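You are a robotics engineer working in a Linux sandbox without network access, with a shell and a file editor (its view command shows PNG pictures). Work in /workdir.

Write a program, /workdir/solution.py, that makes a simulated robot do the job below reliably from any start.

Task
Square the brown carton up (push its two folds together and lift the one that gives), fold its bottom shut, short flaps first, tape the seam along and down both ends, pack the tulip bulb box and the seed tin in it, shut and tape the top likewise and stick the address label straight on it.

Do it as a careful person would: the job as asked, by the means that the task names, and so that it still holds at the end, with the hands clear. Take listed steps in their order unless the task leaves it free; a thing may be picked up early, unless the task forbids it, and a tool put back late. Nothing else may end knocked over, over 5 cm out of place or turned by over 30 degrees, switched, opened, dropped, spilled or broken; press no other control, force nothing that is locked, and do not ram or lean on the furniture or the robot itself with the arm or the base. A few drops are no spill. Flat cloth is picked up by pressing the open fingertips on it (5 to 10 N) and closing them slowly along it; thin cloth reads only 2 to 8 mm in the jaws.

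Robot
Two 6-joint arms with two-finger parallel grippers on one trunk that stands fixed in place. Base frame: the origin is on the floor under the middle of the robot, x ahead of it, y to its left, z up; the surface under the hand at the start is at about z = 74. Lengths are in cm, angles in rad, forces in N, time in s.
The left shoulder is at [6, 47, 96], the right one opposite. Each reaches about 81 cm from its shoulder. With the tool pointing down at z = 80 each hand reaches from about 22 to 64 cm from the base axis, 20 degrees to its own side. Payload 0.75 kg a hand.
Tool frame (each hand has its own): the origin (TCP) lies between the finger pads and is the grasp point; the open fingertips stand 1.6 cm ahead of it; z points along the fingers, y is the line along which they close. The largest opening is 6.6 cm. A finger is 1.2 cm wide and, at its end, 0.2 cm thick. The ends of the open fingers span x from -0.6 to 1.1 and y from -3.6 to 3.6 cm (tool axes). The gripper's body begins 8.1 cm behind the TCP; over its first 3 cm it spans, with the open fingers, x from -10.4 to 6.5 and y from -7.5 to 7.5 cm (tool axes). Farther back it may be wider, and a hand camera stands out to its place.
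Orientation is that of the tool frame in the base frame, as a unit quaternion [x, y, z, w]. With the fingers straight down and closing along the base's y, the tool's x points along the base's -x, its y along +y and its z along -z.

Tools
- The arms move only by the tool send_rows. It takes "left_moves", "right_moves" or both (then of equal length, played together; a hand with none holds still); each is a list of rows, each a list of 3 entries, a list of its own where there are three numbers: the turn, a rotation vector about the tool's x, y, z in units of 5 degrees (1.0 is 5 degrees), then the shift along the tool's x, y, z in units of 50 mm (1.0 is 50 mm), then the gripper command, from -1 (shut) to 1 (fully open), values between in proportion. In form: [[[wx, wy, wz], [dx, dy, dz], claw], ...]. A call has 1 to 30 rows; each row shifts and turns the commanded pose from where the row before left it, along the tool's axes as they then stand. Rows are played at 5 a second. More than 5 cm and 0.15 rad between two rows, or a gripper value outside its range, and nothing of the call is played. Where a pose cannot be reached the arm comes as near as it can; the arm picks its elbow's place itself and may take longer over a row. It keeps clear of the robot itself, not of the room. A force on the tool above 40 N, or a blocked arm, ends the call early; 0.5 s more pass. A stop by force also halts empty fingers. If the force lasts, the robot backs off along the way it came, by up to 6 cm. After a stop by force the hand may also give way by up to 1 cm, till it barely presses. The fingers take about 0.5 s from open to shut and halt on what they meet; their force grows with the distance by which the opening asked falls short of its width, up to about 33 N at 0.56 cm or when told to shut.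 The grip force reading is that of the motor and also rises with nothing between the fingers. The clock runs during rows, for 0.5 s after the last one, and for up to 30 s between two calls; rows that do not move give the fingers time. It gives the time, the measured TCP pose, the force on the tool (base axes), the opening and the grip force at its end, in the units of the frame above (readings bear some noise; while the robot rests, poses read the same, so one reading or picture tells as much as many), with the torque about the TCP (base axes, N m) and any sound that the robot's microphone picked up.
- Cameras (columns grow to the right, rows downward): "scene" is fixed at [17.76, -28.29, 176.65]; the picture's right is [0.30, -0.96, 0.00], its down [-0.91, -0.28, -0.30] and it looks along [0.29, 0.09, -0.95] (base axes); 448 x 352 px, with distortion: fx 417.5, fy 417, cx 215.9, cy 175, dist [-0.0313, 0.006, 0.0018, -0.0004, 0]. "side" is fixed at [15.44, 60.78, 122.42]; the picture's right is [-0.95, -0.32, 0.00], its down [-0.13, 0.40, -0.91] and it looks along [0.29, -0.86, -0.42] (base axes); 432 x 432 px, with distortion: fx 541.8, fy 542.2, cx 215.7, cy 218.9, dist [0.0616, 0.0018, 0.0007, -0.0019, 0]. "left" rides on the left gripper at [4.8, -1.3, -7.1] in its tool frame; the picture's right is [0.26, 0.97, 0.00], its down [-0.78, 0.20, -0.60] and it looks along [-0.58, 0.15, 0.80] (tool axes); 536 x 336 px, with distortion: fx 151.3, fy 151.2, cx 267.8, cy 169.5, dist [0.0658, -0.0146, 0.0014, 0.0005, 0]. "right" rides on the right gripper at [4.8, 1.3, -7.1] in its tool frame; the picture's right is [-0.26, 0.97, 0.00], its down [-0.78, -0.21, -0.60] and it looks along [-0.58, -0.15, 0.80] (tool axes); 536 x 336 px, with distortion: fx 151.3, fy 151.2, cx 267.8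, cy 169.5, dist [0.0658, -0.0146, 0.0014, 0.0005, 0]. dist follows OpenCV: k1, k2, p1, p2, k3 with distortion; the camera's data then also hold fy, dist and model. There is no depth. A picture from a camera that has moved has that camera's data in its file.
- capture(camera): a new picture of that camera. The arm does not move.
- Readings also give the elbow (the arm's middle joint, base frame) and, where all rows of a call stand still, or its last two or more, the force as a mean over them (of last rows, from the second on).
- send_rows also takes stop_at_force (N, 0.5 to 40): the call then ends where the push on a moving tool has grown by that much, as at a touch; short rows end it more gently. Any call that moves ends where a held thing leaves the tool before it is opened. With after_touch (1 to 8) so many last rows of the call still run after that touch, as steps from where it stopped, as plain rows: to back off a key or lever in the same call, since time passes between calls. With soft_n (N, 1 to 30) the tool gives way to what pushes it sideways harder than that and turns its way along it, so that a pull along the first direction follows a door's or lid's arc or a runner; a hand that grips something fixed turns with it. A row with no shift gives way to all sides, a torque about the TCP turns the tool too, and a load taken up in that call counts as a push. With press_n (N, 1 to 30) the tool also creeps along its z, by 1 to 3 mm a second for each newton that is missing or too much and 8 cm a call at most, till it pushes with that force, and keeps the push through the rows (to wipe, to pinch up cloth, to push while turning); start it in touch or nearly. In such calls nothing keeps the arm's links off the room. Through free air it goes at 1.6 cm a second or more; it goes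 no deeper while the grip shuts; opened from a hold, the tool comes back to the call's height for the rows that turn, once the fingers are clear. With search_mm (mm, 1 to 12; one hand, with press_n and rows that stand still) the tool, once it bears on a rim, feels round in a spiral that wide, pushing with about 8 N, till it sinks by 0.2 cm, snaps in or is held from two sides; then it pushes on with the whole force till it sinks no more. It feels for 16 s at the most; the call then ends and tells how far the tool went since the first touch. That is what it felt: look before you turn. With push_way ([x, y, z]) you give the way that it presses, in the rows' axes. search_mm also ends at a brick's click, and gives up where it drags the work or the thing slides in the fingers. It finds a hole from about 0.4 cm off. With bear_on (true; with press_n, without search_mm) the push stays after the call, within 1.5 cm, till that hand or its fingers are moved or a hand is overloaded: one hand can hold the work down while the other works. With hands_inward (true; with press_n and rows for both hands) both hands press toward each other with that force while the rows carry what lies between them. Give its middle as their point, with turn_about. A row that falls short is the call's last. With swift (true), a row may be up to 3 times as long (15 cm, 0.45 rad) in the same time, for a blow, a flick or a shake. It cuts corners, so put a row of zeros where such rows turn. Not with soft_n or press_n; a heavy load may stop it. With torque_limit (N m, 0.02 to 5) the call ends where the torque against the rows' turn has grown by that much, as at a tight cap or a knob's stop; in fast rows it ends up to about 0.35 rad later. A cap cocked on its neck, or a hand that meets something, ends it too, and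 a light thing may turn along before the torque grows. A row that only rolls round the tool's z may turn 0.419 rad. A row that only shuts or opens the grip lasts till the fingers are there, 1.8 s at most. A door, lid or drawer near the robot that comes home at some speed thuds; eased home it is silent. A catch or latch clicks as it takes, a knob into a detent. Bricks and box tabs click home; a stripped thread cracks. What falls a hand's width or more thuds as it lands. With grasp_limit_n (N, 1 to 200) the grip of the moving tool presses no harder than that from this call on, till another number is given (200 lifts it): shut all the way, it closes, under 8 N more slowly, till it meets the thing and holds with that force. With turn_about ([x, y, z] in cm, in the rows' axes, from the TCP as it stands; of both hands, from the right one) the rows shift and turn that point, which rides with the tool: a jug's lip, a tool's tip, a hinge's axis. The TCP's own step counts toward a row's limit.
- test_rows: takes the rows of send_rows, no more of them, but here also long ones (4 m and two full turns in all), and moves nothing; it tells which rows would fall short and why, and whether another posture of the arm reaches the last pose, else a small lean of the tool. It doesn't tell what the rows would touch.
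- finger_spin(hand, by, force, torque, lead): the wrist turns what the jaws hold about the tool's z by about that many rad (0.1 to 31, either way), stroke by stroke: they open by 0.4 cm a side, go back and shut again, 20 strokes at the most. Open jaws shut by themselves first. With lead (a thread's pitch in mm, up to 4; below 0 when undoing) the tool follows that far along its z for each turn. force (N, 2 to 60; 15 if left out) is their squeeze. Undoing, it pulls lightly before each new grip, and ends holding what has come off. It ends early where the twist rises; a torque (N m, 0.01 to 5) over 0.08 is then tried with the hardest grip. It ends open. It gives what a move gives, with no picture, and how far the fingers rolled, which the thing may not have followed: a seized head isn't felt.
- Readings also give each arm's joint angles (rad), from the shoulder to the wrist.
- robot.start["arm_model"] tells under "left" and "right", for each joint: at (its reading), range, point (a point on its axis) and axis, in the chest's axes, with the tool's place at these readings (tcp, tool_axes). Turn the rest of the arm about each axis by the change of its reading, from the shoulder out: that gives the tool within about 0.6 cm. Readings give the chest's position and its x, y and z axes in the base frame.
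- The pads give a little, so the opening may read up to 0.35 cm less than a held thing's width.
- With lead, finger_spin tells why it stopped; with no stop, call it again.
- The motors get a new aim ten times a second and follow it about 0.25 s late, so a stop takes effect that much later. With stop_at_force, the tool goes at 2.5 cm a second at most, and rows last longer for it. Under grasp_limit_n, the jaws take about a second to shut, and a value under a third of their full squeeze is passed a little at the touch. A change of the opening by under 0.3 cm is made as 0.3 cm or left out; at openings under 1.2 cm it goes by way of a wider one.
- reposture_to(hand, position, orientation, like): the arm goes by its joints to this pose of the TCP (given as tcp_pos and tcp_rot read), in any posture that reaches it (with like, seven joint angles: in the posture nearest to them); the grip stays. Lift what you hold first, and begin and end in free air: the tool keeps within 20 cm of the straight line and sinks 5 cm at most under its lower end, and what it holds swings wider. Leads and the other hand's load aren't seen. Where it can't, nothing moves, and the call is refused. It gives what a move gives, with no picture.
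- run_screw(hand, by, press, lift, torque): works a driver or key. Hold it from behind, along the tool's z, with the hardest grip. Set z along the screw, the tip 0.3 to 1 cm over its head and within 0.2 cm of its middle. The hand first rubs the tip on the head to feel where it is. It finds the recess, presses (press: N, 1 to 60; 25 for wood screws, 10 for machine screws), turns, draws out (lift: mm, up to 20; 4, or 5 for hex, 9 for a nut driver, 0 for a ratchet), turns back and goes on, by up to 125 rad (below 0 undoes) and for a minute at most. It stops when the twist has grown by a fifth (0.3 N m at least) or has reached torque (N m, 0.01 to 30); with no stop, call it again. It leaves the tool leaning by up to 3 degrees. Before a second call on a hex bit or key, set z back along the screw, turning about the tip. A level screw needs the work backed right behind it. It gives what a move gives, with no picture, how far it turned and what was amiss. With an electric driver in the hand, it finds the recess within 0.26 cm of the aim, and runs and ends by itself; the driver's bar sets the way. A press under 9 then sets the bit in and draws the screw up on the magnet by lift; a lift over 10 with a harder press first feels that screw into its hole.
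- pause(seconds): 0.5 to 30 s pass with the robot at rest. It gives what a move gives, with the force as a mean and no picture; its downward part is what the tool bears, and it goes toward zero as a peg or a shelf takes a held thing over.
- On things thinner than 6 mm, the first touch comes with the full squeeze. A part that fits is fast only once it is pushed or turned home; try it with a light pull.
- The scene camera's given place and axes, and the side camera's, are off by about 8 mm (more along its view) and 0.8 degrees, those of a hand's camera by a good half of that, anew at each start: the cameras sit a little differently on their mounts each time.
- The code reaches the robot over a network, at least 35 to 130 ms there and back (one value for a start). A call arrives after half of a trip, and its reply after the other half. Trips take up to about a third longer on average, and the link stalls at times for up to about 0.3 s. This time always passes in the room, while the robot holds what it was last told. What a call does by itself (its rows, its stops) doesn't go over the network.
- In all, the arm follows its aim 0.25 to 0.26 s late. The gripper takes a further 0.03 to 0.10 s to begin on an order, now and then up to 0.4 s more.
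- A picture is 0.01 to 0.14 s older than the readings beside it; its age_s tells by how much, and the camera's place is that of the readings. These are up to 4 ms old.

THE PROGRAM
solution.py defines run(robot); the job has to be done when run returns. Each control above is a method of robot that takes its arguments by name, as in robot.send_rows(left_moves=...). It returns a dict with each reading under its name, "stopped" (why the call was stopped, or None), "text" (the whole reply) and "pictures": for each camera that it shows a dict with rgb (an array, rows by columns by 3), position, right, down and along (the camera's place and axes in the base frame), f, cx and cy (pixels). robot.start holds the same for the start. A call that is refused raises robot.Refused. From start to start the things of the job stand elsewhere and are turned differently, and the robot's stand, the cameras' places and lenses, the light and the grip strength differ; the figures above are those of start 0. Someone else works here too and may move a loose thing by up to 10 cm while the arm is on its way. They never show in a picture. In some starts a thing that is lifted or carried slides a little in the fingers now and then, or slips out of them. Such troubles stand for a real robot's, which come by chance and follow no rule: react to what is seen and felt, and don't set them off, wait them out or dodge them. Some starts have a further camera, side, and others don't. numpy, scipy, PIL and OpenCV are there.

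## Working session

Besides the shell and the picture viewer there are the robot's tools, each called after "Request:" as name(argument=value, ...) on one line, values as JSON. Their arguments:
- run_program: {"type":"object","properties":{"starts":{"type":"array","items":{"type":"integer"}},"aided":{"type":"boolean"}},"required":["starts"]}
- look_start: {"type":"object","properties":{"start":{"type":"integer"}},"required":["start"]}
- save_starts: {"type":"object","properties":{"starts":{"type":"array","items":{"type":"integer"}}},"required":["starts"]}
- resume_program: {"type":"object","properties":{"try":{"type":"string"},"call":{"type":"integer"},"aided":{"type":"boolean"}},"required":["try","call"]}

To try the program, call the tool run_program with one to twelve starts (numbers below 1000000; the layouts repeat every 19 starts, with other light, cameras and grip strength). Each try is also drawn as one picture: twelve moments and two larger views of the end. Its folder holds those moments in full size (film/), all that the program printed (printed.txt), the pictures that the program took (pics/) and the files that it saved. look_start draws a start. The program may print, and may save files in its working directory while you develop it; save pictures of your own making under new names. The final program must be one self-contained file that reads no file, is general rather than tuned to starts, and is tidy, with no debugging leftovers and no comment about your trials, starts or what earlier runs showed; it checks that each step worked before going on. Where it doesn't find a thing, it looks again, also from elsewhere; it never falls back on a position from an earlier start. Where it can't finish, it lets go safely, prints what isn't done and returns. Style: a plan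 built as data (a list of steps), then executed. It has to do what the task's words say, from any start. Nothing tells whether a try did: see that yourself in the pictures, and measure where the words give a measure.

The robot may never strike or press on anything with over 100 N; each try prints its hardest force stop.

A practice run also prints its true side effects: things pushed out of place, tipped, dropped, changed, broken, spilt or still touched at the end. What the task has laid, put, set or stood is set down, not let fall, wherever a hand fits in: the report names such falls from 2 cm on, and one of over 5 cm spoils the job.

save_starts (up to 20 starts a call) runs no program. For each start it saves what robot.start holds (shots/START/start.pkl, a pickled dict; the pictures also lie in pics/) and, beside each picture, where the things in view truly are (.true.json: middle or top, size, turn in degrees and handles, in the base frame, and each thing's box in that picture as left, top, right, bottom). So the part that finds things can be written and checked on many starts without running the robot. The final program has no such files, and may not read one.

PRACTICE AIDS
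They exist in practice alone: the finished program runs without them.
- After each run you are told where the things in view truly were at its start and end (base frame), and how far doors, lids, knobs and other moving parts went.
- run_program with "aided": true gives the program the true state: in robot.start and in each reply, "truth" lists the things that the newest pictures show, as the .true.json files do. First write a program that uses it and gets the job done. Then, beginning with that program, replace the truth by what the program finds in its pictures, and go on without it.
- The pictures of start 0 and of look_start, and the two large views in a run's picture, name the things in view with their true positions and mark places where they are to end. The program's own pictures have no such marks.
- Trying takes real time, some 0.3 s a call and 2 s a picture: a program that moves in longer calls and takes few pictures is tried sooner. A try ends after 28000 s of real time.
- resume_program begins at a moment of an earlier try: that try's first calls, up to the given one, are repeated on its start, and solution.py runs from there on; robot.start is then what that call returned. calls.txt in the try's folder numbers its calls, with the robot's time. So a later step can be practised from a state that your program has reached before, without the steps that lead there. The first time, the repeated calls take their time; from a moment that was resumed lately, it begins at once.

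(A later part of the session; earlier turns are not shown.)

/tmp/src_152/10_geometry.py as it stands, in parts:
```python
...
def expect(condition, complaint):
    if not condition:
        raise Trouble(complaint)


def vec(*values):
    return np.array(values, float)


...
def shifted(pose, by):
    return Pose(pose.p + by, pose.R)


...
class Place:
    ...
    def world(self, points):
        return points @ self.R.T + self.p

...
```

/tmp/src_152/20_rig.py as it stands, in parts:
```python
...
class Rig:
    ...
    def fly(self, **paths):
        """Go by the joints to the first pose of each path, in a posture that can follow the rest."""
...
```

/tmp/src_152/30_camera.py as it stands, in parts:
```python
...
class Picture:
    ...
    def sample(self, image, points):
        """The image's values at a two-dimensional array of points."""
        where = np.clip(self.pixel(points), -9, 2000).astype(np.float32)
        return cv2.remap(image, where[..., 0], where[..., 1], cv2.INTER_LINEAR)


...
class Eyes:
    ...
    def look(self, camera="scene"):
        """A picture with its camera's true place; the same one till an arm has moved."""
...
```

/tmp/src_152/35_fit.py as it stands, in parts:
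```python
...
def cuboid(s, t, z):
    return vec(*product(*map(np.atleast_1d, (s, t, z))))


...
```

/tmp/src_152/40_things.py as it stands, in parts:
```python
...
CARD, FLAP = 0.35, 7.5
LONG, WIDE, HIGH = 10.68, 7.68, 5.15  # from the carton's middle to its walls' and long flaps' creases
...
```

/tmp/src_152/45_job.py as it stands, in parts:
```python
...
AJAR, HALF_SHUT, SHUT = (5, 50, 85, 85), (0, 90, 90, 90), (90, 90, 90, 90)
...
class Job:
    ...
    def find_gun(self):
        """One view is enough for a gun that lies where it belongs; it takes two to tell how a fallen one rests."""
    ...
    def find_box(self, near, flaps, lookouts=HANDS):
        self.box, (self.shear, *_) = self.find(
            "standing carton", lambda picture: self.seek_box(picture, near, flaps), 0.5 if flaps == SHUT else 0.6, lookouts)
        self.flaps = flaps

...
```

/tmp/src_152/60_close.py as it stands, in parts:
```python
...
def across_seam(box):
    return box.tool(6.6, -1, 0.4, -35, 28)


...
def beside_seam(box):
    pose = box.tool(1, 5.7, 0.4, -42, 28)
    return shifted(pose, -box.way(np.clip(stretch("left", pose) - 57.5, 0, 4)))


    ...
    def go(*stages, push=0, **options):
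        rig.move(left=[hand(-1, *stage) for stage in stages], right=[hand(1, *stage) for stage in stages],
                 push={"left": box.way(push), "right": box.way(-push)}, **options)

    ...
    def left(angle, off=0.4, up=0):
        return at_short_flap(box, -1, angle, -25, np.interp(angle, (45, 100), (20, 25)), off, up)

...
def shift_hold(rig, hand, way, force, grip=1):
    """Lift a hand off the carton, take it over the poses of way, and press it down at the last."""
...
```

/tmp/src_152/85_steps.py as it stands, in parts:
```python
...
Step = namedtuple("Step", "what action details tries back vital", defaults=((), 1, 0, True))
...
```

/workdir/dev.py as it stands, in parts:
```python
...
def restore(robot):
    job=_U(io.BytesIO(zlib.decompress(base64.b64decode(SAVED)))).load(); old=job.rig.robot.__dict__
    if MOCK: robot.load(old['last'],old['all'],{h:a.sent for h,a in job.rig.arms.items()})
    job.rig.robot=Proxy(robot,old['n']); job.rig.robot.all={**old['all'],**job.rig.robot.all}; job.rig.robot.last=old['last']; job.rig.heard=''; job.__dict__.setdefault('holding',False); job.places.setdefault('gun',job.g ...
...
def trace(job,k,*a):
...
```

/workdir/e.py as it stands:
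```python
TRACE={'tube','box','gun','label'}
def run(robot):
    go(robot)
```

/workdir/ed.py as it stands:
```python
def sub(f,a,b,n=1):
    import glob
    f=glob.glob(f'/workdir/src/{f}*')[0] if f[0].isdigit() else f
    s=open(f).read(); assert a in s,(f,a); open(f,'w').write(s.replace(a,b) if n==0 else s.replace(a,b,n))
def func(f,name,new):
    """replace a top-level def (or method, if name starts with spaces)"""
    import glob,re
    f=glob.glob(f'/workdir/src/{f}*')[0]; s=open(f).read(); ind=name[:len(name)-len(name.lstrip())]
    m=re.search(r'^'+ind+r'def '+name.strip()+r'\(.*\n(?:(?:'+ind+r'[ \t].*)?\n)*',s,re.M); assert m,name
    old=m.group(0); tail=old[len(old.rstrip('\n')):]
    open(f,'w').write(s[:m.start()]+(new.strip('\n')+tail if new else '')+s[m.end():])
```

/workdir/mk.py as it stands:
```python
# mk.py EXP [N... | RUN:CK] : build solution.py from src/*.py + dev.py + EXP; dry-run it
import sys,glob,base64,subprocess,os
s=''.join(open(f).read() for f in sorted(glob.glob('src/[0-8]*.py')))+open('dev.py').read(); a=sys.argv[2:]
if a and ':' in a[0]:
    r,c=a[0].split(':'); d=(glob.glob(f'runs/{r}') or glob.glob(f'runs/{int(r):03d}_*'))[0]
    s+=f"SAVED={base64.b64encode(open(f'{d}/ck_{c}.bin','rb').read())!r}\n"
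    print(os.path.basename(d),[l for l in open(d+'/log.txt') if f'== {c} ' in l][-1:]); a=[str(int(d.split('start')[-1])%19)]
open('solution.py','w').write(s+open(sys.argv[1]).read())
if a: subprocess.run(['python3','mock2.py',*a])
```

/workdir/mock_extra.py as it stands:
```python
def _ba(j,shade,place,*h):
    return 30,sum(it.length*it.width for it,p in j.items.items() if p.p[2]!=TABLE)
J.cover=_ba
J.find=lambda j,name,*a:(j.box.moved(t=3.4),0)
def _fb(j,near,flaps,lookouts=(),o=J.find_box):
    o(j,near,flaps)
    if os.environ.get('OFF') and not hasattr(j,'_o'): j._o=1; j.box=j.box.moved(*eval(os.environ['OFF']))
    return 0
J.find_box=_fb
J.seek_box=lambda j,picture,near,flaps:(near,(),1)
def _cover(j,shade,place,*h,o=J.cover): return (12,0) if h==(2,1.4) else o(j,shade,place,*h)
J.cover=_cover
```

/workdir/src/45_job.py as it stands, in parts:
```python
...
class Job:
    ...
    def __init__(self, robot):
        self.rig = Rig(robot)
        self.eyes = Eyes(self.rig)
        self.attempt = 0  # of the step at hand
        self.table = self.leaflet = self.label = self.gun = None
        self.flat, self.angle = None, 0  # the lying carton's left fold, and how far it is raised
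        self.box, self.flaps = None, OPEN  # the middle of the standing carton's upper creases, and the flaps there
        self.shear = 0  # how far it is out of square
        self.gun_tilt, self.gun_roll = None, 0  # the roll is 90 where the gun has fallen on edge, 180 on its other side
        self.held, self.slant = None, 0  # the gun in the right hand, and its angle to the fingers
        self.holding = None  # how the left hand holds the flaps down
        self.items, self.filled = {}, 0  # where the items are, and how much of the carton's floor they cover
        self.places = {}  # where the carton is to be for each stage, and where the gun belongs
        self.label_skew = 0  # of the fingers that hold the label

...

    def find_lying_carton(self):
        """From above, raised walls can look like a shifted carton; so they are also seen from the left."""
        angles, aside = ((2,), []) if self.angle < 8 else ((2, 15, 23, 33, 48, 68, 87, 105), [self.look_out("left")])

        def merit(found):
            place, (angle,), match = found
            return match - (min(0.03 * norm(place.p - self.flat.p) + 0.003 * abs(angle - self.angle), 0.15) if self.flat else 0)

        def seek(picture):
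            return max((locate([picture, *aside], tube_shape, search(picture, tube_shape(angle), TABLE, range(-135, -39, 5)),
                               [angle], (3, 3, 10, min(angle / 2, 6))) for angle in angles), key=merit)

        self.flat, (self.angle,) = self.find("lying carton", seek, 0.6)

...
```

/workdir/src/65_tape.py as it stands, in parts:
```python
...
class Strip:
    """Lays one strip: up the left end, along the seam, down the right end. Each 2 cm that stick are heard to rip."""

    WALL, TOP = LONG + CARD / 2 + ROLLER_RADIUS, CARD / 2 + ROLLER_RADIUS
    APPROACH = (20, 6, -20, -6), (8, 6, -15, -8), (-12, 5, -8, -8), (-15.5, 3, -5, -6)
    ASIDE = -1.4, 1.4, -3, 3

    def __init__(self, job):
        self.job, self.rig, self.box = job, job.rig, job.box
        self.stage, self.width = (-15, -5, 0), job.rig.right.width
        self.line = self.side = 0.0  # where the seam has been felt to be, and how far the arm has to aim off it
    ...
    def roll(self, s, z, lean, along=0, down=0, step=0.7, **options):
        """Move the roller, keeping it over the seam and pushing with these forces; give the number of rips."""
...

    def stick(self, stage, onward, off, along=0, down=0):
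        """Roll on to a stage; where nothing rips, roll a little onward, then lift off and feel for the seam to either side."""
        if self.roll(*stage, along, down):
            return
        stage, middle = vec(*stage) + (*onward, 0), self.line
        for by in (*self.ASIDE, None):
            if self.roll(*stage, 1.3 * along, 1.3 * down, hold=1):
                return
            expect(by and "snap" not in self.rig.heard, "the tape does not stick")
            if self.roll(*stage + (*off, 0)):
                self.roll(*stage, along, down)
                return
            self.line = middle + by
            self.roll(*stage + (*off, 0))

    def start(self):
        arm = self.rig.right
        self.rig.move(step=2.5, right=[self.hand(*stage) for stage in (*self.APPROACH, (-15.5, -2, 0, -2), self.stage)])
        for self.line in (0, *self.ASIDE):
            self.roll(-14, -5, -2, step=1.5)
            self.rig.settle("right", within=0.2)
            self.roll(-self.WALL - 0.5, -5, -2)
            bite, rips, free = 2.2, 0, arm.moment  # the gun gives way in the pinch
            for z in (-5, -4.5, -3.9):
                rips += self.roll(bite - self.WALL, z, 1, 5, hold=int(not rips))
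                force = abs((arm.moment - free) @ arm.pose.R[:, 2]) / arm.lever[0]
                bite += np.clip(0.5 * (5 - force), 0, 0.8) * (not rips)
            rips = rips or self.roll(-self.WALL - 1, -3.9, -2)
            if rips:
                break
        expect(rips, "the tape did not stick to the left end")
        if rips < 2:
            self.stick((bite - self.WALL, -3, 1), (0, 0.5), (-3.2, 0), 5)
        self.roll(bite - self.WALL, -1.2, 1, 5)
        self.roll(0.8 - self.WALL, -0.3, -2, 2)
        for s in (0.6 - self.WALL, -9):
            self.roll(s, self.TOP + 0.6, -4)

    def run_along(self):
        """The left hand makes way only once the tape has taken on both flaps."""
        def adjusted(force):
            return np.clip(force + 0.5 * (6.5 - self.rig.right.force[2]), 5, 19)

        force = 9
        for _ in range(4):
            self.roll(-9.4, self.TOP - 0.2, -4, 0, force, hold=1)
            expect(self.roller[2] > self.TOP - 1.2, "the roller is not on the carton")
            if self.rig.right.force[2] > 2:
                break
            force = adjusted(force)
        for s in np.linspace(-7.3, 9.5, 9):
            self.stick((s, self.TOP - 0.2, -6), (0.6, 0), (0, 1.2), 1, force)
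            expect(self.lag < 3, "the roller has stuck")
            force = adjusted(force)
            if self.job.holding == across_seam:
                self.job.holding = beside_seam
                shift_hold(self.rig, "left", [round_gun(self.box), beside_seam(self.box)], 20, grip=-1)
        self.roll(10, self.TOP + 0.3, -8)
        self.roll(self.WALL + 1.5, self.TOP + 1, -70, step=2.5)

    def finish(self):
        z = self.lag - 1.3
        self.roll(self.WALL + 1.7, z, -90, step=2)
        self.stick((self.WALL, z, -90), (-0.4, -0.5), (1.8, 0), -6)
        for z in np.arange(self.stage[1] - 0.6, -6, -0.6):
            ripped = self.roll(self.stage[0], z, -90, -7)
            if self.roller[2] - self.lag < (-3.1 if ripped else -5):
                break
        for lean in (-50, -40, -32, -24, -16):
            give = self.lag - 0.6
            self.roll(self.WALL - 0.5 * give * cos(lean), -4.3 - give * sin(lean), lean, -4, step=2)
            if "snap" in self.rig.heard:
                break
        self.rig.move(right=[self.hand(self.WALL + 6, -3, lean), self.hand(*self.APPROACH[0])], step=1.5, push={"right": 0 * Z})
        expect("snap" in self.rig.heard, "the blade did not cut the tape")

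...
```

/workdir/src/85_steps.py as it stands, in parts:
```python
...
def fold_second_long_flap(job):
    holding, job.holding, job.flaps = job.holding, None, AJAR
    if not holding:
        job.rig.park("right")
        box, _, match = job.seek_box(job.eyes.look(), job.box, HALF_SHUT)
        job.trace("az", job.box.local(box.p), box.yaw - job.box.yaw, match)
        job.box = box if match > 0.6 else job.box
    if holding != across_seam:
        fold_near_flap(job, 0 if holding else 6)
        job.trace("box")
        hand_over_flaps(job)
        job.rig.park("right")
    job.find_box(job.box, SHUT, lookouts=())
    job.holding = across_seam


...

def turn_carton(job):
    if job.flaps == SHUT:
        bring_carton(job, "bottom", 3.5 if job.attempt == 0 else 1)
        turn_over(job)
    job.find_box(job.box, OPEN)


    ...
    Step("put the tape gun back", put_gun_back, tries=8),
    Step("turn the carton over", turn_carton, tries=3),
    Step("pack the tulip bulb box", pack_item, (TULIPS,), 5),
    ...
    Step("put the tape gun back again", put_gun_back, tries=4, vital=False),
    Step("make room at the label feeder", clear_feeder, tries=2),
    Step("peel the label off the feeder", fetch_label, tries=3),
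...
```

```bash
cd /workdir && cat src/20_rig.py
```

```text
# ---------------------------------------------------------------- moving the arms

PARK = {"left": vec(-0.35, -0.85, 2.25, 0, 1.55, -0.35), "right": vec(-0.8, -0.75, 2.15, 0, 1.55, -0.8)}


def grip_for(width):
    return width / 3.3 - 1


class Arm:
    """One arm: what calibration found out about it, and what it was last told."""

    def __init__(self, hand, reading):
        self.hand = hand
        self.offset = np.zeros(6)  # true joint angles less their readings
        self.base = np.zeros(3)  # shift of the whole arm
        self.mount = np.zeros(6)  # shift and turn of its camera, in the camera's axes
        self.grip = 1.0
        self.push = np.zeros(3)  # force that the tool is to exert
        self.adrift = True  # in a posture that straight moves may not get out of
        self.bear()
        self.restart(reading)

    def bear(self, weight=0, centre=0 * Z, lever=0 * Z):
        """Note what the hand holds: its weight, and where that and the push act in the tool's frame."""
        self.weight, self.centre, self.lever = weight, centre, lever

    def restart(self, reading):
        """Take up from where the arm has come to rest."""
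        self.read(reading)
        self.goal, self.sent = self.q.copy(), forward(self.hand, self.q)
        self.drag, self.trim = np.zeros(6), np.zeros(6)
        self.unsure = True  # of the pose that the robot counts its rows from

    def read(self, reading):
        self.q = np.delete(reading[self.hand + "_joint angles"], 2) * JOINT_SIGN[self.hand]
        self.force, self.moment = vec(*reading[self.hand + "_ft_force"]), 100 * vec(*reading[self.hand + "_moment"])
        self.width, self.squeeze = reading[self.hand + "_gripper_width"], reading[self.hand + "_finger_force"]

    def true(self, q):
        return shifted(forward(self.hand, q + self.offset), self.base)

    @property
    def pose(self):
        return self.true(self.q)

    @property
    def target(self):
        return self.true(self.goal)

    @property
    def parked(self):
        return np.abs(self.goal - PARK[self.hand]).max() < 0.05

    def solve(self, pose, near):
        q = inverse(self.hand, shifted(pose, -self.base), near + self.offset)
        return None if q is None else q - self.offset

    def leeway(self, q, path):
        """The least room to the joint limits along a path begun in posture q."""
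        least = room(q)
        for a, b in zip(path, path[1:]):
            count = int(max(vec(*gap(a, b)) / (3, 0.1))) + 1
            for i in range(1, count + 1):
                before, q = q, self.solve(between(a, b, i / count), q)
                if q is None:
                    return -9.0
                least = min(least, room(q), 0.6 - np.abs(q - before).max())
        return least

    def posture(self, path):
        """The leeway and joint angles of the best posture to begin a path in."""
        options = [q - self.offset for q in postures(self.hand, shifted(path[0], -self.base))]
        rated = [(self.leeway(q, path), q) for q in options]
        return max(rated, key=lambda r: min(r[0], 0.15) - 0.01 * np.abs(r[1] - self.goal).sum(), default=(-9.0, None))

    def capped(self, push):
        """As much of a push as the soft arm can exert without counting as blocked."""
        lever, lag = jacobian(self.hand, self.goal)[:3], (self.target.p - self.pose.p) @ unit(push)
        return push * np.clip((4.6 - lag) / norm(lever @ (lever.T @ push / 100 / STIFFNESS)), 0, 1)

    def order(self, goal):
        """The pose to command so that the joints get to goal, given friction and the push."""
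        self.drag = np.clip(self.drag + (goal - self.goal) / FRICTION.clip(rad(0.2)), -1, 1)
        self.goal = goal
        R = forward(self.hand, goal).R
        wrench = sum(np.r_[force, skew(R @ at) @ force]
                     for force, at in ((self.push, self.lever), (self.weight * Z, self.centre)))
        levers = jacobian(self.hand, goal)
        q = goal - SAG + FRICTION * self.drag + self.trim + levers.T @ wrench / 100 / STIFFNESS
        if q[1] > JOINT_HIGH[1]:  # the elbow lowers the hand where the shoulder cannot
            q[2] += (q[1] - JOINT_HIGH[1]) * levers[2, 1] / levers[2, 2]
        return forward(self.hand, np.clip(q, JOINT_LOW + 0.005, JOINT_HIGH - 0.005))

    def row(self, pose, grip):
        before = self.sent
        self.sent = pose = between(before, pose, 1 / max(1, *vec(*gap(before, pose)) / (4.95, 0.149)))
        spin, shift = rotvec(before.R.T @ pose.R), before.R.T @ (pose.p - before.p)
        return [(spin / rad(5)).tolist(), (shift / 5).tolist(), float(np.clip(grip, -1, 1))]


class Rig:
    """Moves both arms through true poses."""

    def __init__(self, robot):
        self.robot = robot
        self.arms = {hand: Arm(hand, robot.start) for hand in HANDS}
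        self.left, self.right = self.arms.values()
        self.heard, self.moves = "", 0

    def note(self, reading, hands):
        """Take in a reply. A stop makes the measured pose the commanded one, also for a resting hand."""
        self.moves += 1
        self.heard += " ".join(re.findall(r"heard: (.*)", reading["text"])) + " "
        resting = {hand: forward(hand, arm.q) for hand, arm in self.arms.items() if hand not in hands}
        for arm in self.arms.values():
            arm.read(reading)
        if reading["stopped"]:
            for hand in hands:
                self.arms[hand].restart(reading)
            for hand, pose in resting.items():
                self.arms[hand].sent, self.arms[hand].unsure = pose, True
                self.stay(hand)
            raise Stopped(reading["stopped"])

    def send(self, orders, **options):
        """Command equally long lists of (pose, grip); take up again after a row that fell a little short."""
        done, count, misses = 0, min(map(len, orders.values())), 0
        while done < count:
            batch = {hand: orders[hand][done:done + 30] for hand in orders}
            moves = {hand + "_moves": [self.arms[hand].row(*order) for order in batch[hand]] for hand in batch}
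            reading = self.robot.send_rows(**moves, **options)
            self.note(reading, batch)
            short = re.findall(r"(left|right) hand out of reach.*?row (\d+)", reading["text"])
            played = min([int(row) for _, row in short] + [30, count - done])
            for hand in batch if short else ():
                self.arms[hand].sent = batch[hand][played - 1][0]
            for hand, _ in short:
                self.arms[hand].sent, self.arms[hand].adrift = forward(hand, self.arms[hand].q), True
            slight = re.findall(r"short by 0\.\d cm and 0\.0", reading["text"])
            done, misses = done + played, misses + (len(short) > len(slight))
            if misses > 4 or any(gap(self.arms[hand].sent, batch[hand][played - 1][0])[0] > 4 for hand, _ in short):
                for arm in map(self.arms.get, batch):
                    arm.goal = arm.q.copy()
                raise Stopped(f"the {short[0][0]} hand fell short")

    def play(self, tracks, hold=0, push=None, grip=None, **options):
        """Play equally long lists of joint angles, changing over to the given pushes and grips on the way."""
        arms = [self.arms[hand] for hand in tracks]
        orders, count = {arm.hand: [(arm.sent, arm.grip)] for arm in arms}, len(tracks[arms[0].hand])
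        for i in range(count):
            for arm in arms:
                arm.push = arm.push + ((push or {}).get(arm.hand, arm.push) - arm.push) / (count - i)
                arm.grip = arm.grip + ((grip or {}).get(arm.hand, arm.grip) - arm.grip) / (count - i)
            stride = max(np.abs(tracks[arm.hand][i] - arm.goal).max() for arm in arms)
            legs = [(orders[arm.hand][-1][0], arm.order(tracks[arm.hand][i])) for arm in arms]
            parts = int(max(stride / 0.25, *[max(vec(*gap(*leg)) / (4.9, 0.147)) for leg in legs])) + 1
            for arm, leg in zip(arms, legs):
                orders[arm.hand] += [(between(*leg, (k + 1) / parts), arm.grip) for k in range(parts)]
        self.send({hand: rows[1:] + rows[-1:] * hold for hand, rows in orders.items()}, **options)

    def move(self, step=3.0, swing=0.11, left=None, right=None, **options):
        """Go straight through a pose or list of poses, by step cm and swing rad a row at most."""
        paths = {hand: [self.arms[hand].target] + ([path] if isinstance(path, Pose) else list(path))
                 for hand, path in zip(HANDS, (left, right)) if path is not None}
        tracks = {hand: [self.arms[hand].goal] for hand in paths}
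        for i in range(min(map(len, paths.values())) - 1):
            count = int(max(max(vec(*gap(*path[i:i + 2])) / (step, swing)) for path in paths.values()) + 0.999)
            for hand, path in paths.items():
                for k in range(max(count, 1)):
                    q = self.arms[hand].solve(between(*path[i:i + 2], (k + 1) / max(count, 1)), tracks[hand][-1])
                    if room(q) < -0.16:
                        raise Trouble(f"the {hand} hand cannot reach {path[i + 1].p.round()}")
                    tracks[hand].append(q)
        self.play({hand: track[1:] for hand, track in tracks.items()}, **options)

    def swing(self, **goals):
        """Go by the joints to these angles."""
        tracks = {}
        for hand, q in goals.items():
            arm = self.arms[hand]
            arm.trim = np.zeros(6)
            if arm.adrift or q[4] * arm.goal[4] < 0:
                self.reposture(arm, q)
            else:
                tracks[hand] = (arm.goal, q)
        if tracks:
            count = 1
            for hand, (a, b) in tracks.items():
                way = [forward(hand, q) for q in np.linspace(a, b, 9)]
                need = [8 * max(vec(*gap(*leg)) / (4.4, 0.135)) for leg in zip(way, way[1:])]
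                count = max(count, int(max(*need, np.abs(b - a).max() / 0.2)) + 1)
            self.play({hand: np.linspace(a, b, count + 1)[1:] for hand, (a, b) in tracks.items()})

    def reposture(self, arm, q):
        """Have the robot find a way to these joint angles; where it finds none, go halfway with the wrist as it is."""
        for _ in range(4):
            goal, pose = arm.goal, arm.order(q)
            try:
                reading = self.robot.reposture_to(
                    hand=arm.hand, position=pose.p.tolist(), orientation=Rotation.from_matrix(pose.R).as_quat().tolist(),
                    like=np.insert(q * JOINT_SIGN[arm.hand], 2, 0).tolist())
            except self.robot.Refused:
                arm.goal = goal
                self.play({arm.hand: np.linspace(goal, raised(arm.hand, np.r_[(goal + q)[:3] / 2, goal[3:]], 110), 6)[1:]})
            else:
                arm.sent, arm.adrift, arm.unsure = pose, False, False
                return self.note(reading, [arm.hand])
        raise Trouble(f"the {arm.hand} arm cannot change its posture")

    def fly(self, **paths):
        """Go by the joints to the first pose of each path, in a posture that can follow the rest."""
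        goals = {}
        for hand, path in paths.items():
            path = [path] if isinstance(path, Pose) else list(path)
            leeway, goals[hand] = self.arms[hand].posture(path)
            if leeway < -0.16:
                raise Trouble(f"the {hand} hand cannot work at {path[0].p.round()}")
        self.vault(**goals)

    def vault(self, **goals):
        """Go to these joint angles by way of a safe height."""
        for stage in ({hand: raised(hand, self.arms[hand].goal) for hand in goals},
                      {hand: raised(hand, q) for hand, q in goals.items()}, goals):
            self.swing(**{hand: q for hand, q in stage.items() if np.abs(q - self.arms[hand].goal).max() > 0.03})

    def park(self, *hands):
        self.vault(**{hand: PARK[hand] for hand in hands or HANDS})
        for hand in hands or HANDS:
            if self.arms[hand].unsure:
                self.reposture(self.arms[hand], PARK[hand])

    def touch(self, hand, goal, force=5):
        """Feel the way toward goal; tell whether the tool met something."""
        try:
            self.move(step=0.25, stop_at_force=force, **{hand: goal})
        except Stopped:
            return True
        return False

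    def stay(self, *hands, rows=1, **options):
        self.play({hand: [self.arms[hand].goal] * rows for hand in hands}, **options)

    def press(self, rows=2, **pushes):
        self.stay(*pushes, rows=rows, push=pushes)

    def jaws(self, rows=3, limit=None, **grips):
        for hand, grip in grips.items():
            self.arms[hand].grip = grip
        self.stay(*grips, rows=rows, **({} if limit is None else {"grasp_limit_n": limit}))

    def settle(self, *hands, within=0.15, tries=3):
        """In free air, take out what friction has left of the last move."""
        for _ in range(tries):
            off = [hand for hand in hands if gap(self.arms[hand].pose, self.arms[hand].target)[0] > within]
            if not off:
                return
            for arm in map(self.arms.get, off):
                error = arm.goal - arm.q
                way = np.where(np.abs(error) > rad(0.08), np.sign(error), 0)
                arm.drag = np.where(way != 0, way, arm.drag)
                arm.trim = np.clip(arm.trim + 0.8 * error * np.abs(way), -rad(1.5), rad(1.5))
            self.stay(*off, rows=2)
```

```bash
cd /workdir && cat ed.py && cat > p_.py <<'EOF'
from ed import *
sub('45','''        self.items, self.filled''','''        self.taped = -np.inf  # how far along the seam the tape has got
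        self.items, self.filled''')
sub('45','''    def find_lying_carton(self):''','''    def seam_is_covered(self):
        """The tape is redder than the card to its sides."""
        picture = self.eyes.look()

        def redness(*lines):
            points = [self.box.world(cuboid(np.linspace(-9.4, 9.4, 20), t, CARD / 2)) for t in lines]
            return (picture.sample(picture.log, points) @ (1, -1, 0)).mean(0)

        contrast = redness(-1.2, -0.8, 0.8, 1.2) - redness(-5.5, -4.5, 4.5, 5.5)
        self.trace("az", contrast)
        return contrast.min() > 0.03

    def find_lying_carton(self):''')
sub('65','''    """Lays one strip: up the left end, along the seam, down the right end. Each 2 cm that stick are heard to rip."""''',
'''    """Lays one strip: up the left end, along the seam, down the right end.
    Each 2 cm that stick are heard to rip, except where there is tape already."""''')
func('65','stick','''    def stick(self, stage, onward, off, along=0, down=0):
        """Roll on to a stage; where nothing rips, roll a little onward, then lift off and feel for the seam to either side."""
        if self.roll(*stage, along, down) or stage[0] <= self.job.taped:
            return
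        stage, middle = vec(*stage) + (*onward, 0), self.line
        for by in (*self.ASIDE, None):
            if self.roll(*stage, 1.3 * along, 1.3 * down, hold=1):
                return
            expect(by and "snap" not in self.rig.heard, "the tape does not stick")
            if self.roll(*stage + (*off, 0)):
                self.roll(*stage, along, down)
                return
            self.line = middle + by
            self.roll(*stage + (*off, 0))
''') if 0 else None
sub('65','''        if self.roll(*stage, along, down):
            return
        stage, middle''','''        if self.roll(*stage, along, down) or stage[0] <= self.job.taped:
            return
        stage, middle''')
sub('65','''            bite, rips, free = 2.2, 0, arm.moment''','''            bite, rips, free = 2.2, 2 * (self.job.taped > -self.WALL), arm.moment''')
sub('65','''        force = 9
        for _ in range(4):''','''        force, self.job.taped = 9, max(self.job.taped, -LONG)
        for _ in range(4):''')
sub('65','''            force = adjusted(force)
            if self.job.holding''','''            force, self.job.taped = adjusted(force), max(self.job.taped, s)
            if self.job.holding''')
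sub('65','''        for z in np.arange(self.stage[1] - 0.6, -6, -0.6):''','''        self.job.taped = self.WALL
        for z in np.arange(self.stage[1] - 0.6, -6, -0.6):''')
open('src/60_close.py','a').write('''

def hold_seam(job):
    rig, box = job.rig, job.box
    rig.left.grip = 1
    rig.fly(left=[shifted(across_seam(box), 3 * Z), beside_seam(box)])
    shift_hold(rig, "left", [across_seam(box)], 20)
    job.holding = across_seam
''')
sub('85','''    job.find_box(job.box, SHUT, lookouts=())
    job.find_gun()''','''    if not job.holding:
        hold_seam(job)
    job.find_box(job.box, SHUT, lookouts=())
    job.find_gun()''')
sub('85','''def turn_carton(job):
''','''def check_tape(job):
    expect(job.seam_is_covered(), "the tape has a gap")


def turn_carton(job):
    job.taped = -np.inf
''')
sub('85','''    Step("turn the carton over"''','''    Step("make sure that the bottom's tape has no gap", check_tape, tries=2, back=3, vital=False),
    Step("turn the carton over"''')
sub('85','''    Step("make room at the label feeder"''','''    Step("make sure that the top's tape has no gap", check_tape, tries=2, back=3, vital=False),
    Step("make room at the label feeder"''')
EOF
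cp -r src /tmp/src_pre155; python3 p_.py; grep -n "step" mock2.py mock_extra.py | cut -c1-220
```

```text
def sub(f,a,b,n=1):
    import glob
    f=glob.glob(f'/workdir/src/{f}*')[0] if f[0].isdigit() else f
    s=open(f).read(); assert a in s,(f,a); open(f,'w').write(s.replace(a,b) if n==0 else s.replace(a,b,n))
def func(f,name,new):
    """replace a top-level def (or method, if name starts with spaces)"""
    import glob,re
    f=glob.glob(f'/workdir/src/{f}*')[0]; s=open(f).read(); ind=name[:len(name)-len(name.lstrip())]
    m=re.search(r'^'+ind+r'def '+name.strip()+r'\(.*\n(?:(?:'+ind+r'[ \t].*)?\n)*',s,re.M); assert m,name
    old=m.group(0); tail=old[len(old.rstrip('\n')):]
    open(f,'w').write(s[:m.start()]+(new.strip('\n')+tail if new else '')+s[m.end():])
mock2.py:15:    job=None; step=0
mock2.py:24:        w=where(); k=f"{s.step}.{w[0].split(':')[0] if w else ''} {what}"; s.near[k]=round(min(float(d),s.near.get(k,9)),2 if 'room' in what else 1)
mock2.py:48:                            if os.environ.get('D'): i=np.argmin(np.min([b.distance(c) for b in bs],0)); print(s.step,h,n,round(d,1),c[i].round(1),((c[i]-s.p[h].p)@s.p[h].R).round(1),s.p[h].p.round(1),file=sys
```

```bash
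cd /workdir && grep -n "cover" mock2.py mock_extra.py | cut -c1-250; cat > e7.py <<'EOF'
TRACE={'roller'}
def _stick(s,stage,*a,o=Strip.stick):
    if -6<stage[0]<-2 and s.job.taped<5: s.roll(stage[0],stage[1]+1.2,stage[2]); return
    return o(s,stage,*a)
Strip.stick=_stick
def run(robot):
    job=restore(robot); job.taped=-np.inf
    go(robot,23,26,job)
EOF
cat >> mock_extra.py <<'EOF'
EOF
tail -5 mock_extra.py | cut -c1-200
```

```text
mock_extra.py:3:J.cover=_ba
mock_extra.py:11:def _cover(j,shade,place,*h,o=J.cover): return (12,0) if h==(2,1.4) else o(j,shade,place,*h)
mock_extra.py:12:J.cover=_cover
    return 0
J.find_box=_fb
J.seek_box=lambda j,picture,near,flaps:(near,(),1)
def _cover(j,shade,place,*h,o=J.cover): return (12,0) if h==(2,1.4) else o(j,shade,place,*h)
J.cover=_cover
```

```bash
cd /workdir && cat >> mock_extra.py <<'EOF'
J.seam_is_covered=lambda j: bool(j.attempt) or not os.environ.get('GAP')
EOF
grep -n "^import\|^from" mock2.py mock_extra.py; python3 mk.py e.py; GAP=1 python3 mock2.py 13 3; python3 mk.py e7.py 154_start374:22 2>&1 | tail -12
```

```text
mock2.py:1:import sys,pickle,json,numpy as np,os,io,contextlib,traceback,glob,time
mock2.py:4:from scipy.spatial import cKDTree
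13 calls 576 rows 3929 21s {'7.stand_carton r room2': 0.0, '7.stand_carton r mount': -1.7, '20.stroke l room1': 0.02, '21.shift_hold l room1': 0.01, '23.shift_hold l room1': 0.01, '22.shift_hold l room1': 0.01} Trouble with 'make sure that the bottom's tape has no gap': the tape has a gap Trouble with 'make sure that the top's tape has no gap': the tape has a gap
3 calls 573 rows 3916 21s {'7.stand_carton r stand': 0.5} Trouble with 'make sure that the bottom's tape has no gap': the tape has a gap Trouble with 'make sure that the top's tape has no gap': the tape has a gap
13 calls 50 rows 270 1s {'24.return_gun r stand': -0.7}
154_start374 ['== 22 call 686 t 1101\n']
```

Request:
resume_program(try="154_start374", call=686, aided=true)

```text
start 374: the program ran to its end; ended at 1352 s after 210 calls; force stops 1, the hardest at 42 N; side effects: none; picture: runs/155_start374/film.png
truly, at the start (base frame, cm): brown carton middle [30.0, -22.0, 74.2], turned -90.0 degrees; tulip bulb box middle [24.3, -0.1, 77.5], turned -107.0 degrees; brown carton inside top [25.5, -22.0, 81.8], turned -90.0 degrees; seed tin middle [35.9, 10.0, 77.7], turned -171.0 degrees; address label middle [44.0, 1.5, 81.5], turned -90.0 degrees; label feeder middle [46.6, 1.5, 77.7], turned -90.0 degrees; brown carton back top flap middle [38.9, -37.0, 75.1], turned to 0.0 degrees (shut 90.0, open 0.0); brown carton back wall middle [30.0, -37.0, 75.1], turned to 178.0 degrees (shut 90.0, open 0.0); brown carton right wall middle [30.0, -40.0, 74.4], turned to 2.0 degrees (shut 90.0, open 0.0); brown carton left wall middle [30.0, -19.0, 74.8], turned to 2.0 degrees (shut 90.0, open 0.0); brown carton back bottom flap middle [21.1, -37.0, 75.1], turned to 0.0 degrees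 (shut 90.0, open 0.0); brown carton left bottom flap middle [21.5, -19.0, 74.8], turned to 0.0 degrees (shut 90.0, open 0.0); brown carton right bottom flap middle [21.5, -40.0, 74.4], turned to -0.0 degrees (shut 90.0, open 0.0); brown carton left top flap middle [38.5, -19.0, 74.8], turned to 0.0 degrees (shut 90.0, open 0.0); brown carton front top flap middle [38.9, -22.0, 74.2], turned to 0.0 degrees (shut 90.0, open 0.0); red tape gun middle [33.9, -60.1, 76.9], turned 10.0 degrees
truly, at the end (base frame, cm): brown carton middle [37.0, -12.2, 79.2], turned -79.0 degrees; tulip bulb box middle [29.8, -13.6, 78.0], turned 6.0 degrees; brown carton inside top [29.4, -13.7, 74.8], turned -79.0 degrees; seed tin middle [29.8, -7.6, 78.5], turned -75.0 degrees; address label middle [44.0, 1.5, 81.5], turned -90.0 degrees; red tape gun middle [33.2, -59.9, 76.9], turned 11.0 degrees
truly, parts that move: brown carton back top flap turns from 90 (shut) to 0 (open) degrees: 0 at the start, -0.9 to 90.3 on the way, 90.2 at the end; brown carton back wall turns from 90 (shut) to 0 (open) degrees: 178 at the start, 45 to 178 on the way, 90.4 at the end; brown carton right wall turns from 90 (shut) to 0 (open) degrees: 2 at the start, 2 to 135 on the way, 89.6 at the end; brown carton left wall turns from 90 (shut) to 0 (open) degrees: 2 at the start, 2 to 135 on the way, 89.6 at the end; brown carton back bottom flap turns from 90 (shut) to 0 (open) degrees: 0 at the start, -15.4 to 90.3 on the way, 90 at the end; brown carton left bottom flap turns from 90 (shut) to 0 (open) degrees: 0 at the start, 0 to 98.8 on the way, 89.7 at the end; brown carton right bottom flap turns from 90 (shut) to 0 (open) degrees: -0 at the start, -0 to 133.3 on the way, 89.7 at the end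; brown carton left top flap turns from 90 (shut) to 0 (open) degrees: 0 at the start, -2.1 to 94.3 on the way, 90 at the end
Trouble with 'make sure that the top's tape has no gap': the tape has a gap
```

```bash
cd /workdir && cut -c1-175 runs/155_start374/log.txt
```

```text
## 23 tape the top
   [-14.   0.  -5.] [-13.3  -0.2  -5.6] [-9.  4. -3.] 2.17 true [-12.7  -1.4  -5. ] lean 0 Mz 6
   [-12.6   0.1  -5. ] [-12.8   0.1  -5. ] [-9.  3. -2.] 2.17 true [-12.3  -0.9  -4.3] lean -1 Mz 8
RIP    [-9.9  0.  -5. ] [-10.3  -0.   -4.8] [-12.   3.  -4.] 2.24 true [-11.8  -0.9  -4.5] lean -4 Mz -62
   [-9.9  0.  -4.5] [-10.    0.1  -4.4] [-6.  0. -6.] 2.27 true [-12.1  -0.5  -4.1] lean -5 Mz -53
RIP    [-9.9 -0.  -3.9] [-10.    0.2  -3.7] [-6.  1. -7.] 2.27 true [-12.   -0.5  -3.3] lean -5 Mz -51
   [-9.9 -0.1 -1.2] [-9.9  0.5 -0.9] [-4. -0. -7.] 2.27 true [-12.   -0.4  -0.6] lean -5 Mz -41
   [-11.3  -0.3  -0.3] [-11.1   0.1   0. ] [-7.  2. -3.] 2.2 true [-11.5  -0.7   0.4] lean -3 Mz 3
   [-11.5  -0.4   2. ] [-11.6  -0.3   2.4] [-3.  2. -6.] 2.17 true [-11.4  -1.    2.8] lean -4 Mz 8
   [-9.  -0.2  2. ] [-9.3 -0.3  2.3] [-7.  4. -1.] 2.17 true [-9.3 -0.9  2.6] lean -5 Mz 6
   [-9.4 -0.1  1.2] [-9.6 -0.6  1.2] [ 0.  0. -2.] 2.17 true [-9.6 -1.2  1.6] lean -5 Mz 8
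RIP    [-9.4  0.2  1.2] [-9.8 -0.6  1. ] [ 4. -4. -0.] 2.17 true [-9.8 -1.4  1.4] lean -5 Mz 9
   [-9.4  0.6  1.2] [-10.1  -0.5   0.9] [ 3. -3.  4.] 2.17 true [-9.6 -1.3  1.4] lean -4 Mz 10
RIP    [-7.3  0.8  1.2] [-7.6 -0.1  0.9] [-6.  2.  6.] 2.17 true [-7.2 -0.9  1.4] lean -6 Mz 4
   [-5.2  0.9  2.4] [-5.4  0.7  2.6] [-6.  4. -1.] 2.17 true [-5.  -0.2  3.1] lean -6 Mz 5
   [-3.1  0.5  2.4] [-3.2  0.5  2.8] [-5.  4. -2.] 2.17 true [-2.9 -0.2  3.2] lean -6 Mz 4
SNAP, RIP    [-1.   0.2  1.2] [-1.1 -0.4  1. ] [-3.  3.  6.] 2.17 true [-0.9 -1.3  1.4] lean -6 Mz 3
RIP    [1.1 0.5 1.2] [ 0.8 -0.4  1. ] [-4.  2.  6.] 2.17 true [ 1.1 -1.3  1.4] lean -6 Mz 1
RIP    [3.2 0.6 1.2] [ 2.9 -0.2  1. ] [-4.  2.  5.] 2.17 true [ 3.4 -1.1  1.4] lean -6 Mz 0
RIP    [5.3 0.7 1.2] [ 5.2 -0.2  0.9] [-4.  2.  6.] 2.17 true [ 5.5 -1.1  1.4] lean -6 Mz 4
RIP    [7.4 0.8 1.2] [7.4 0.  0.9] [-4.  2.  5.] 2.17 true [ 7.7 -0.9  1.4] lean -6 Mz 3
RIP    [9.5 0.8 1.2] [ 9.4 -0.1  0.9] [-4.  2.  4.] 2.17 true [ 9.7 -1.   1.4] lean -6 Mz 5
   [10.   0.9  1.7] [10.   0.7  2.1] [-3.  3. -3.] 2.17 true [10.2 -0.3  2.5] lean -8 Mz 13
   [13.6  0.5  2.4] [13.6  0.4  2.3] [-3. -2. -3.] 2.17 true [14.2 -0.4  2.1] lean -68 Mz 29
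   [13.8  0.3 -0.7] [13.9  0.2 -0.9] [-2. -1. -1.] 2.17 true [14.2 -0.8 -1.3] lean -88 Mz 21
RIP    [12.1  0.2 -0.7] [11.8 -0.4 -0.8] [ 8.  1. -8.] 2.17 true [12.2 -1.4 -1.3] lean -89 Mz 28
   [12.1  0.4 -1.3] [11.8 -0.2 -1.4] [ 4. -2. -2.] 2.17 true [12.3 -1.3 -2. ] lean -88 Mz 24
RIP    [12.1  0.5 -1.9] [11.8 -0.  -2. ] [ 3. -3. -1.] 2.17 true [12.2 -1.  -2.6] lean -88 Mz 24
   [12.1  0.5 -2.5] [11.8  0.1 -2.5] [ 3. -2. -2.] 2.17 true [12.2 -1.  -3.2] lean -88 Mz 24
   [12.1  0.4 -3.1] [11.8  0.1 -3.3] [ 2. -1. -1.] 2.17 true [12.3 -1.  -4. ] lean -88 Mz 30
RIP    [12.1  0.4 -3.7] [11.8  0.  -3.8] [ 2. -2. -1.] 2.17 true [12.2 -1.  -4.3] lean -88 Mz 23
   [12.1  0.4 -4.3] [11.4 -0.1 -3.8] [ 3.  2. -5.] 2.17 true [12.2 -0.8 -4.1] lean -49 Mz 27
SNAP    [12.1  0.4 -4.3] [11.4  0.3 -3.5] [ 2.  0. -7.] 2.17 true [12.3 -0.5 -3.7] lean -39 Mz 30
== 24 call 765 t 1179
## 24 put the tape gun back again
   see tape gun (26.1,-63.7,14) [-0. -0.] m=0.81 #773 err [ 1.5 -0.1] 2
   see standing carton (29.7,-13.7,-79) [-0.2 90.  90.  90.  90.   0.   0. ] m=0.95 #773 |  wall [-0.   7.4 -5.2] 0.1
== 25 call 773 t 1196
## 25 make sure that the top's tape has no gap
   az [ 0.23  0.23  0.16 -0.   -0.   -0.01 -0.   -0.01  0.21  0.23  0.22  0.22  0.22  0.22  0.22  0.22  0.21  0.22  0.19  0.21]
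Trouble with 'make sure that the top's tape has no gap': the tape has a gap
## 22 take the tape gun again
   see standing carton (29.7,-13.7,-79) [-0.3 90.  90.  90.  90.   0.   0. ] m=0.92 #785 | backB=90 backT=90 frontB=90 frontT=90 leftB=90 leftT=90 leftW=90 rightB=90 rightT=90
   see tape gun (26.1,-63.7,14) [-0. -0.] m=0.87 #785
   see held  [29.3  0.2  0.1  0.1  1.5 -0.2] m=0.45 #797 true 30.2 [-0.5  0.1 -0. ] roller err [0.  0.2 0.8]
   see held  [29.4  0.4  0.1  0.1  1.6 -0.3] m=0.37 #801 true 29.8 [-0.5  0.  -0.1] roller err [0.2 0.1 0.8]
   see held  [30.   0.4  0.2  0.1  1.3  0. ] m=0.37 #805 true 30.8 [-0.3  0.1 -0.1] roller err [0.  0.4 0.9]
## 23 tape the top
   [-14.  -0.  -5.] [-13.7   0.1  -6. ] [-9.  4. -2.] 2.17 true [-13.3  -0.2  -5.2] lean 0 Mz 8
   [-12.6  -0.   -5. ] [-12.8  -0.2  -4.9] [-8.  5. -4.] 2.17 true [-12.5  -0.4  -4.1] lean -2 Mz 5
RIP    [-9.9  0.1 -5. ] [-10.4  -0.2  -4.8] [-11.   3.  -3.] 2.24 true [-12.   -0.3  -4.3] lean -4 Mz -58
   [-9.9  0.1 -4.5] [-10.2   0.2  -4.3] [-5.  1. -7.] 2.24 true [-11.9  -0.   -3.9] lean -4 Mz -53
RIP    [-9.9  0.  -3.9] [-10.2   0.2  -3.6] [-6.  1. -7.] 2.24 true [-12.    0.1  -3.1] lean -5 Mz -46
RIP    [-9.9 -0.1 -1.2] [-10.1   0.3  -0.9] [-4. -0. -8.] 2.27 true [-12.1   0.3  -0.5] lean -5 Mz -44
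   [-11.3  -0.2  -0.3] [-11.3   0.1   0.1] [-5.  2. -3.] 2.17 true [-11.4   0.3   0.6] lean -3 Mz 3
   [-11.5  -0.3   2. ] [-11.8  -0.2   2.4] [-2.  1. -7.] 2.17 true [-11.9   0.1   3.1] lean -5 Mz 6
   [-9.  -0.1  2. ] [-9.3 -0.2  2.3] [-8.  3. -2.] 2.17 true [-9.4  0.   2.9] lean -5 Mz 7
   [-9.4 -0.1  1.2] [-9.6 -0.6  1.2] [-0. -0. -1.] 2.17 true [-9.7 -0.4  1.8] lean -5 Mz 11
   [-9.4  0.2  1.2] [-10.   -0.5   0.8] [ 5. -3. -3.] 2.17 true [-10.   -0.5   1.3] lean -5 Mz 1
RIP    [-9.4  0.5  1.2] [-10.2  -0.5   0.8] [ 4. -2.  2.] 2.17 true [-9.9 -0.2  1.4] lean -5 Mz 10
RIP    [-7.3  0.8  1.2] [-7.8 -0.1  0.7] [-5.  2.  5.] 2.17 true [-7.6  0.1  1.3] lean -7 Mz 0
RIP    [-5.2  0.8  1.2] [-5.5 -0.1  0.7] [-5.  2.  5.] 2.17 true [-5.4 -0.   1.3] lean -7 Mz 1
RIP    [-3.1  0.9  1.2] [-3.5 -0.1  0.7] [-6.  4.  4.] 2.17 true [-3.3 -0.1  1.3] lean -7 Mz 1
RIP    [-1.   0.9  1.2] [-1.1 -0.1  0.8] [-5.  3.  4.] 2.17 true [-0.8 -0.   1.3] lean -6 Mz 4
RIP    [1.1 1.  1.2] [0.9 0.1 0.7] [-5.  1.  4.] 2.17 true [1.3 0.2 1.3] lean -6 Mz 1
RIP    [3.2 0.9 1.2] [3.  0.1 0.7] [-4.  2.  3.] 2.17 true [3.3 0.2 1.3] lean -6 Mz 4
RIP    [5.3 0.8 1.2] [5.1 0.  0.8] [-3.  3.  3.] 2.17 true [5.3 0.1 1.3] lean -7 Mz 7
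RIP    [7.4 0.8 1.2] [ 7.4 -0.   0.8] [-3.  3.  3.] 2.17 true [7.6 0.2 1.3] lean -7 Mz 2
RIP    [9.5 0.8 1.2] [ 9.4 -0.1  0.7] [-4.  1.  3.] 2.17 true [9.5 0.1 1.3] lean -7 Mz 3
   [10.   0.9  1.7] [9.8 0.9 2.1] [-2.  3. -3.] 2.17 true [10.1  1.1  2.7] lean -9 Mz 8
   [13.6  0.4  2.4] [13.9  0.8  2.3] [-2. -1. -4.] 2.17 true [14.5  0.8  2.2] lean -68 Mz 26
   [13.8  0.  -0.7] [14.1  0.4 -1.1] [-2. -1. -2.] 2.17 true [14.6  0.5 -1.3] lean -88 Mz 23
   [12.1 -0.1 -0.7] [11.6 -0.6 -0.9] [ 4.  2. -9.] 2.17 true [12.2 -0.5 -1.4] lean -89 Mz 21
   [12.1  0.2 -1.3] [11.6 -0.2 -1.5] [ 2. -2. -1.] 2.17 true [12.1 -0.2 -1.9] lean -89 Mz 21
   [12.1  0.3 -1.9] [11.6 -0.1 -2.2] [ 0. -1. -1.] 2.17 true [12.1 -0.1 -2.5] lean -89 Mz 20
   [12.1  0.4 -2.5] [11.6 -0.1 -2.7] [ 1. -1. -2.] 2.17 true [12.1  0.1 -3. ] lean -89 Mz 21
   [12.1  0.4 -3.1] [11.6  0.1 -3.4] [-0. -2. -1.] 2.17 true [12.1  0.  -3.8] lean -88 Mz 21
   [12.1  0.3 -3.7] [11.6  0.1 -4. ] [ 1. -2. -0.] 2.17 true [12.1  0.3 -4.4] lean -88 Mz 25
   [12.1  0.3 -4.3] [11.6 -0.1 -4.6] [ 1. -1. -2.] 2.17 true [12.1  0.1 -5. ] lean -88 Mz 25
   [12.1  0.4 -4.3] [11.4  0.3 -3.7] [ 2.  3. -4.] 2.17 true [12.3  0.6 -3.8] lean -49 Mz 28
   [12.1  0.2 -4.3] [11.4  0.4 -3.6] [ 2.  0. -7.] 2.17 true [12.3  0.6 -3.5] lean -39 Mz 31
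SNAP    [12.1 -0.  -4.3] [11.4  0.7 -3.1] [ 3. -1. -6.] 2.17 true [12.6  0.8 -3.2] lean -30 Mz 36
## 24 put the tape gun back again
   see tape gun (25.7,-63.4,13) [-0. -0.] m=0.80 #896 err [ 1.4 -0. ] 2
   see standing carton (29.7,-13.7,-79) [-0.3 90.  90.  90.  90.   0.   0. ] m=0.95 #896 |  wall [-0.   7.5 -5.2] 0.2
## 25 make sure that the top's tape has no gap
   az [0.22 0.22 0.21 0.22 0.22 0.22 0.22 0.22 0.22 0.22 0.22 0.22 0.21 0.22 0.22 0.21 0.21 0.2  0.21 0.2 ]
== 26 call 896 t 1351
```

```bash
cd /workdir && grep -i "force\|trouble" runs/154_start374/log.txt | cut -c1-200 | head; cat > e8.py <<'EOF'
TRACE=set()
def run(robot):
    job=restore(robot); job.taped=-np.inf
    for k in range(4):
        if k: hold_seam(job)
        go(robot,23,24,job)
        job.eyes.look()
    go(robot,24,26,job)
EOF
python3 mk.py e8.py 154_start374:22 2>&1 | tail -12
```

```text
  [ 104 ['stopped in row 3 (right hand): the force on the tool passed its limit at 42 N (the readings are from after the stop); the commanded pose is now the measured one'] ]
Trouble with 'slide the flat carton to where there is room': stopped in row 3 (right hand): the force on the tool passed its limit at 42 N (the readings are from after the stop); the commanded pose is
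  [ 141 ["stopped in row 9 (left hand): the force on the tool changed by as much as was asked; the commanded pose now lies on the row's line, as far along as the tool got"] ]
  [ 144 ["stopped in row 10 (right hand): the force on the tool changed by as much as was asked; the commanded pose now lies on the row's line, as far along as the tool got"] ]
  [ 184 ["stopped in row 8 (left hand): the force on the tool changed by as much as was asked; the commanded pose now lies on the row's line, as far along as the tool got"] ]
  [ 193 ["stopped in row 9 (right hand): the force on the tool changed by as much as was asked; the commanded pose now lies on the row's line, as far along as the tool got"] ]
Trouble with 'square the carton up': the lying carton is not to be seen
  [ 242 ["stopped in row 7 (right hand): the force on the tool changed by as much as was asked; the commanded pose now lies on the row's line, as far along as the tool got"] ]
13 calls 194 rows 979 3s {'24.return_gun r stand': -0.7}
154_start374 ['== 22 call 686 t 1101\n']
```

Request:
resume_program(try="154_start374", call=686, aided=true)

```text
start 374: the program ran to its end; ended at 1451 s after 218 calls; force stops 0; side effects: none; picture: runs/156_start374/film.png
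truly, at the start (base frame, cm): brown carton middle [30.0, -22.0, 74.2], turned -90.0 degrees; tulip bulb box middle [24.3, -0.1, 77.5], turned -107.0 degrees; brown carton inside top [25.5, -22.0, 81.8], turned -90.0 degrees; seed tin middle [35.9, 10.0, 77.7], turned -171.0 degrees; address label middle [44.0, 1.5, 81.5], turned -90.0 degrees; label feeder middle [46.6, 1.5, 77.7], turned -90.0 degrees; brown carton back top flap middle [38.9, -37.0, 75.1], turned to 0.0 degrees (shut 90.0, open 0.0); brown carton back wall middle [30.0, -37.0, 75.1], turned to 178.0 degrees (shut 90.0, open 0.0); brown carton right wall middle [30.0, -40.0, 74.4], turned to 2.0 degrees (shut 90.0, open 0.0); brown carton left wall middle [30.0, -19.0, 74.8], turned to 2.0 degrees (shut 90.0, open 0.0); brown carton back bottom flap middle [21.1, -37.0, 75.1], turned to 0.0 degrees (shut 90.0, open 0.0); brown carton left bottom flap middle [21.5, -19.0, 74.8], turned to 0.0 degrees (shut 90.0, open 0.0); brown carton right bottom flap middle [21.5, -40.0, 74.4], turned to -0.0 degrees (shut 90.0, open 0.0); brown carton left top flap middle [38.5, -19.0, 74.8], turned to 0.0 degrees (shut 90.0, open 0.0); brown carton front top flap middle [38.9, -22.0, 74.2], turned to 0.0 degrees (shut 90.0, open 0.0); red tape gun middle [33.9, -60.1, 76.9], turned 10.0 degrees
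truly, at the end (base frame, cm): brown carton middle [36.9, -12.0, 79.2], turned -80.0 degrees; address label middle [44.0, 1.5, 81.5], turned -90.0 degrees; red tape gun middle [34.1, -60.0, 76.9], turned 12.0 degrees
truly, parts that move: brown carton back top flap turns from 90 (shut) to 0 (open) degrees: 0 at the start, 0 to 90.3 on the way, 90.2 at the end; brown carton back wall turns from 90 (shut) to 0 (open) degrees: 178 at the start, 90.4 to 178 on the way, 90.5 at the end; brown carton right wall turns from 90 (shut) to 0 (open) degrees: 2 at the start, 2 to 89.6 on the way, 89.5 at the end; brown carton left wall turns from 90 (shut) to 0 (open) degrees: 2 at the start, 2 to 89.6 on the way, 89.6 at the end; brown carton back bottom flap turns from 90 (shut) to 0 (open) degrees: 0 at the start, 0 to 90 on the way, 90 at the end; brown carton left bottom flap turns from 90 (shut) to 0 (open) degrees: 0 at the start, 0 to 0 on the way, 0 at the end; brown carton right bottom flap turns from 90 (shut) to 0 (open) degrees: -0 at the start, -0 to -0 on the way, -0 at the end; brown carton left top flap turns from 90 (shut) to 0 (open) degrees: 0 at the start, 0 to 90 on the way, 89.9 at the end
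```

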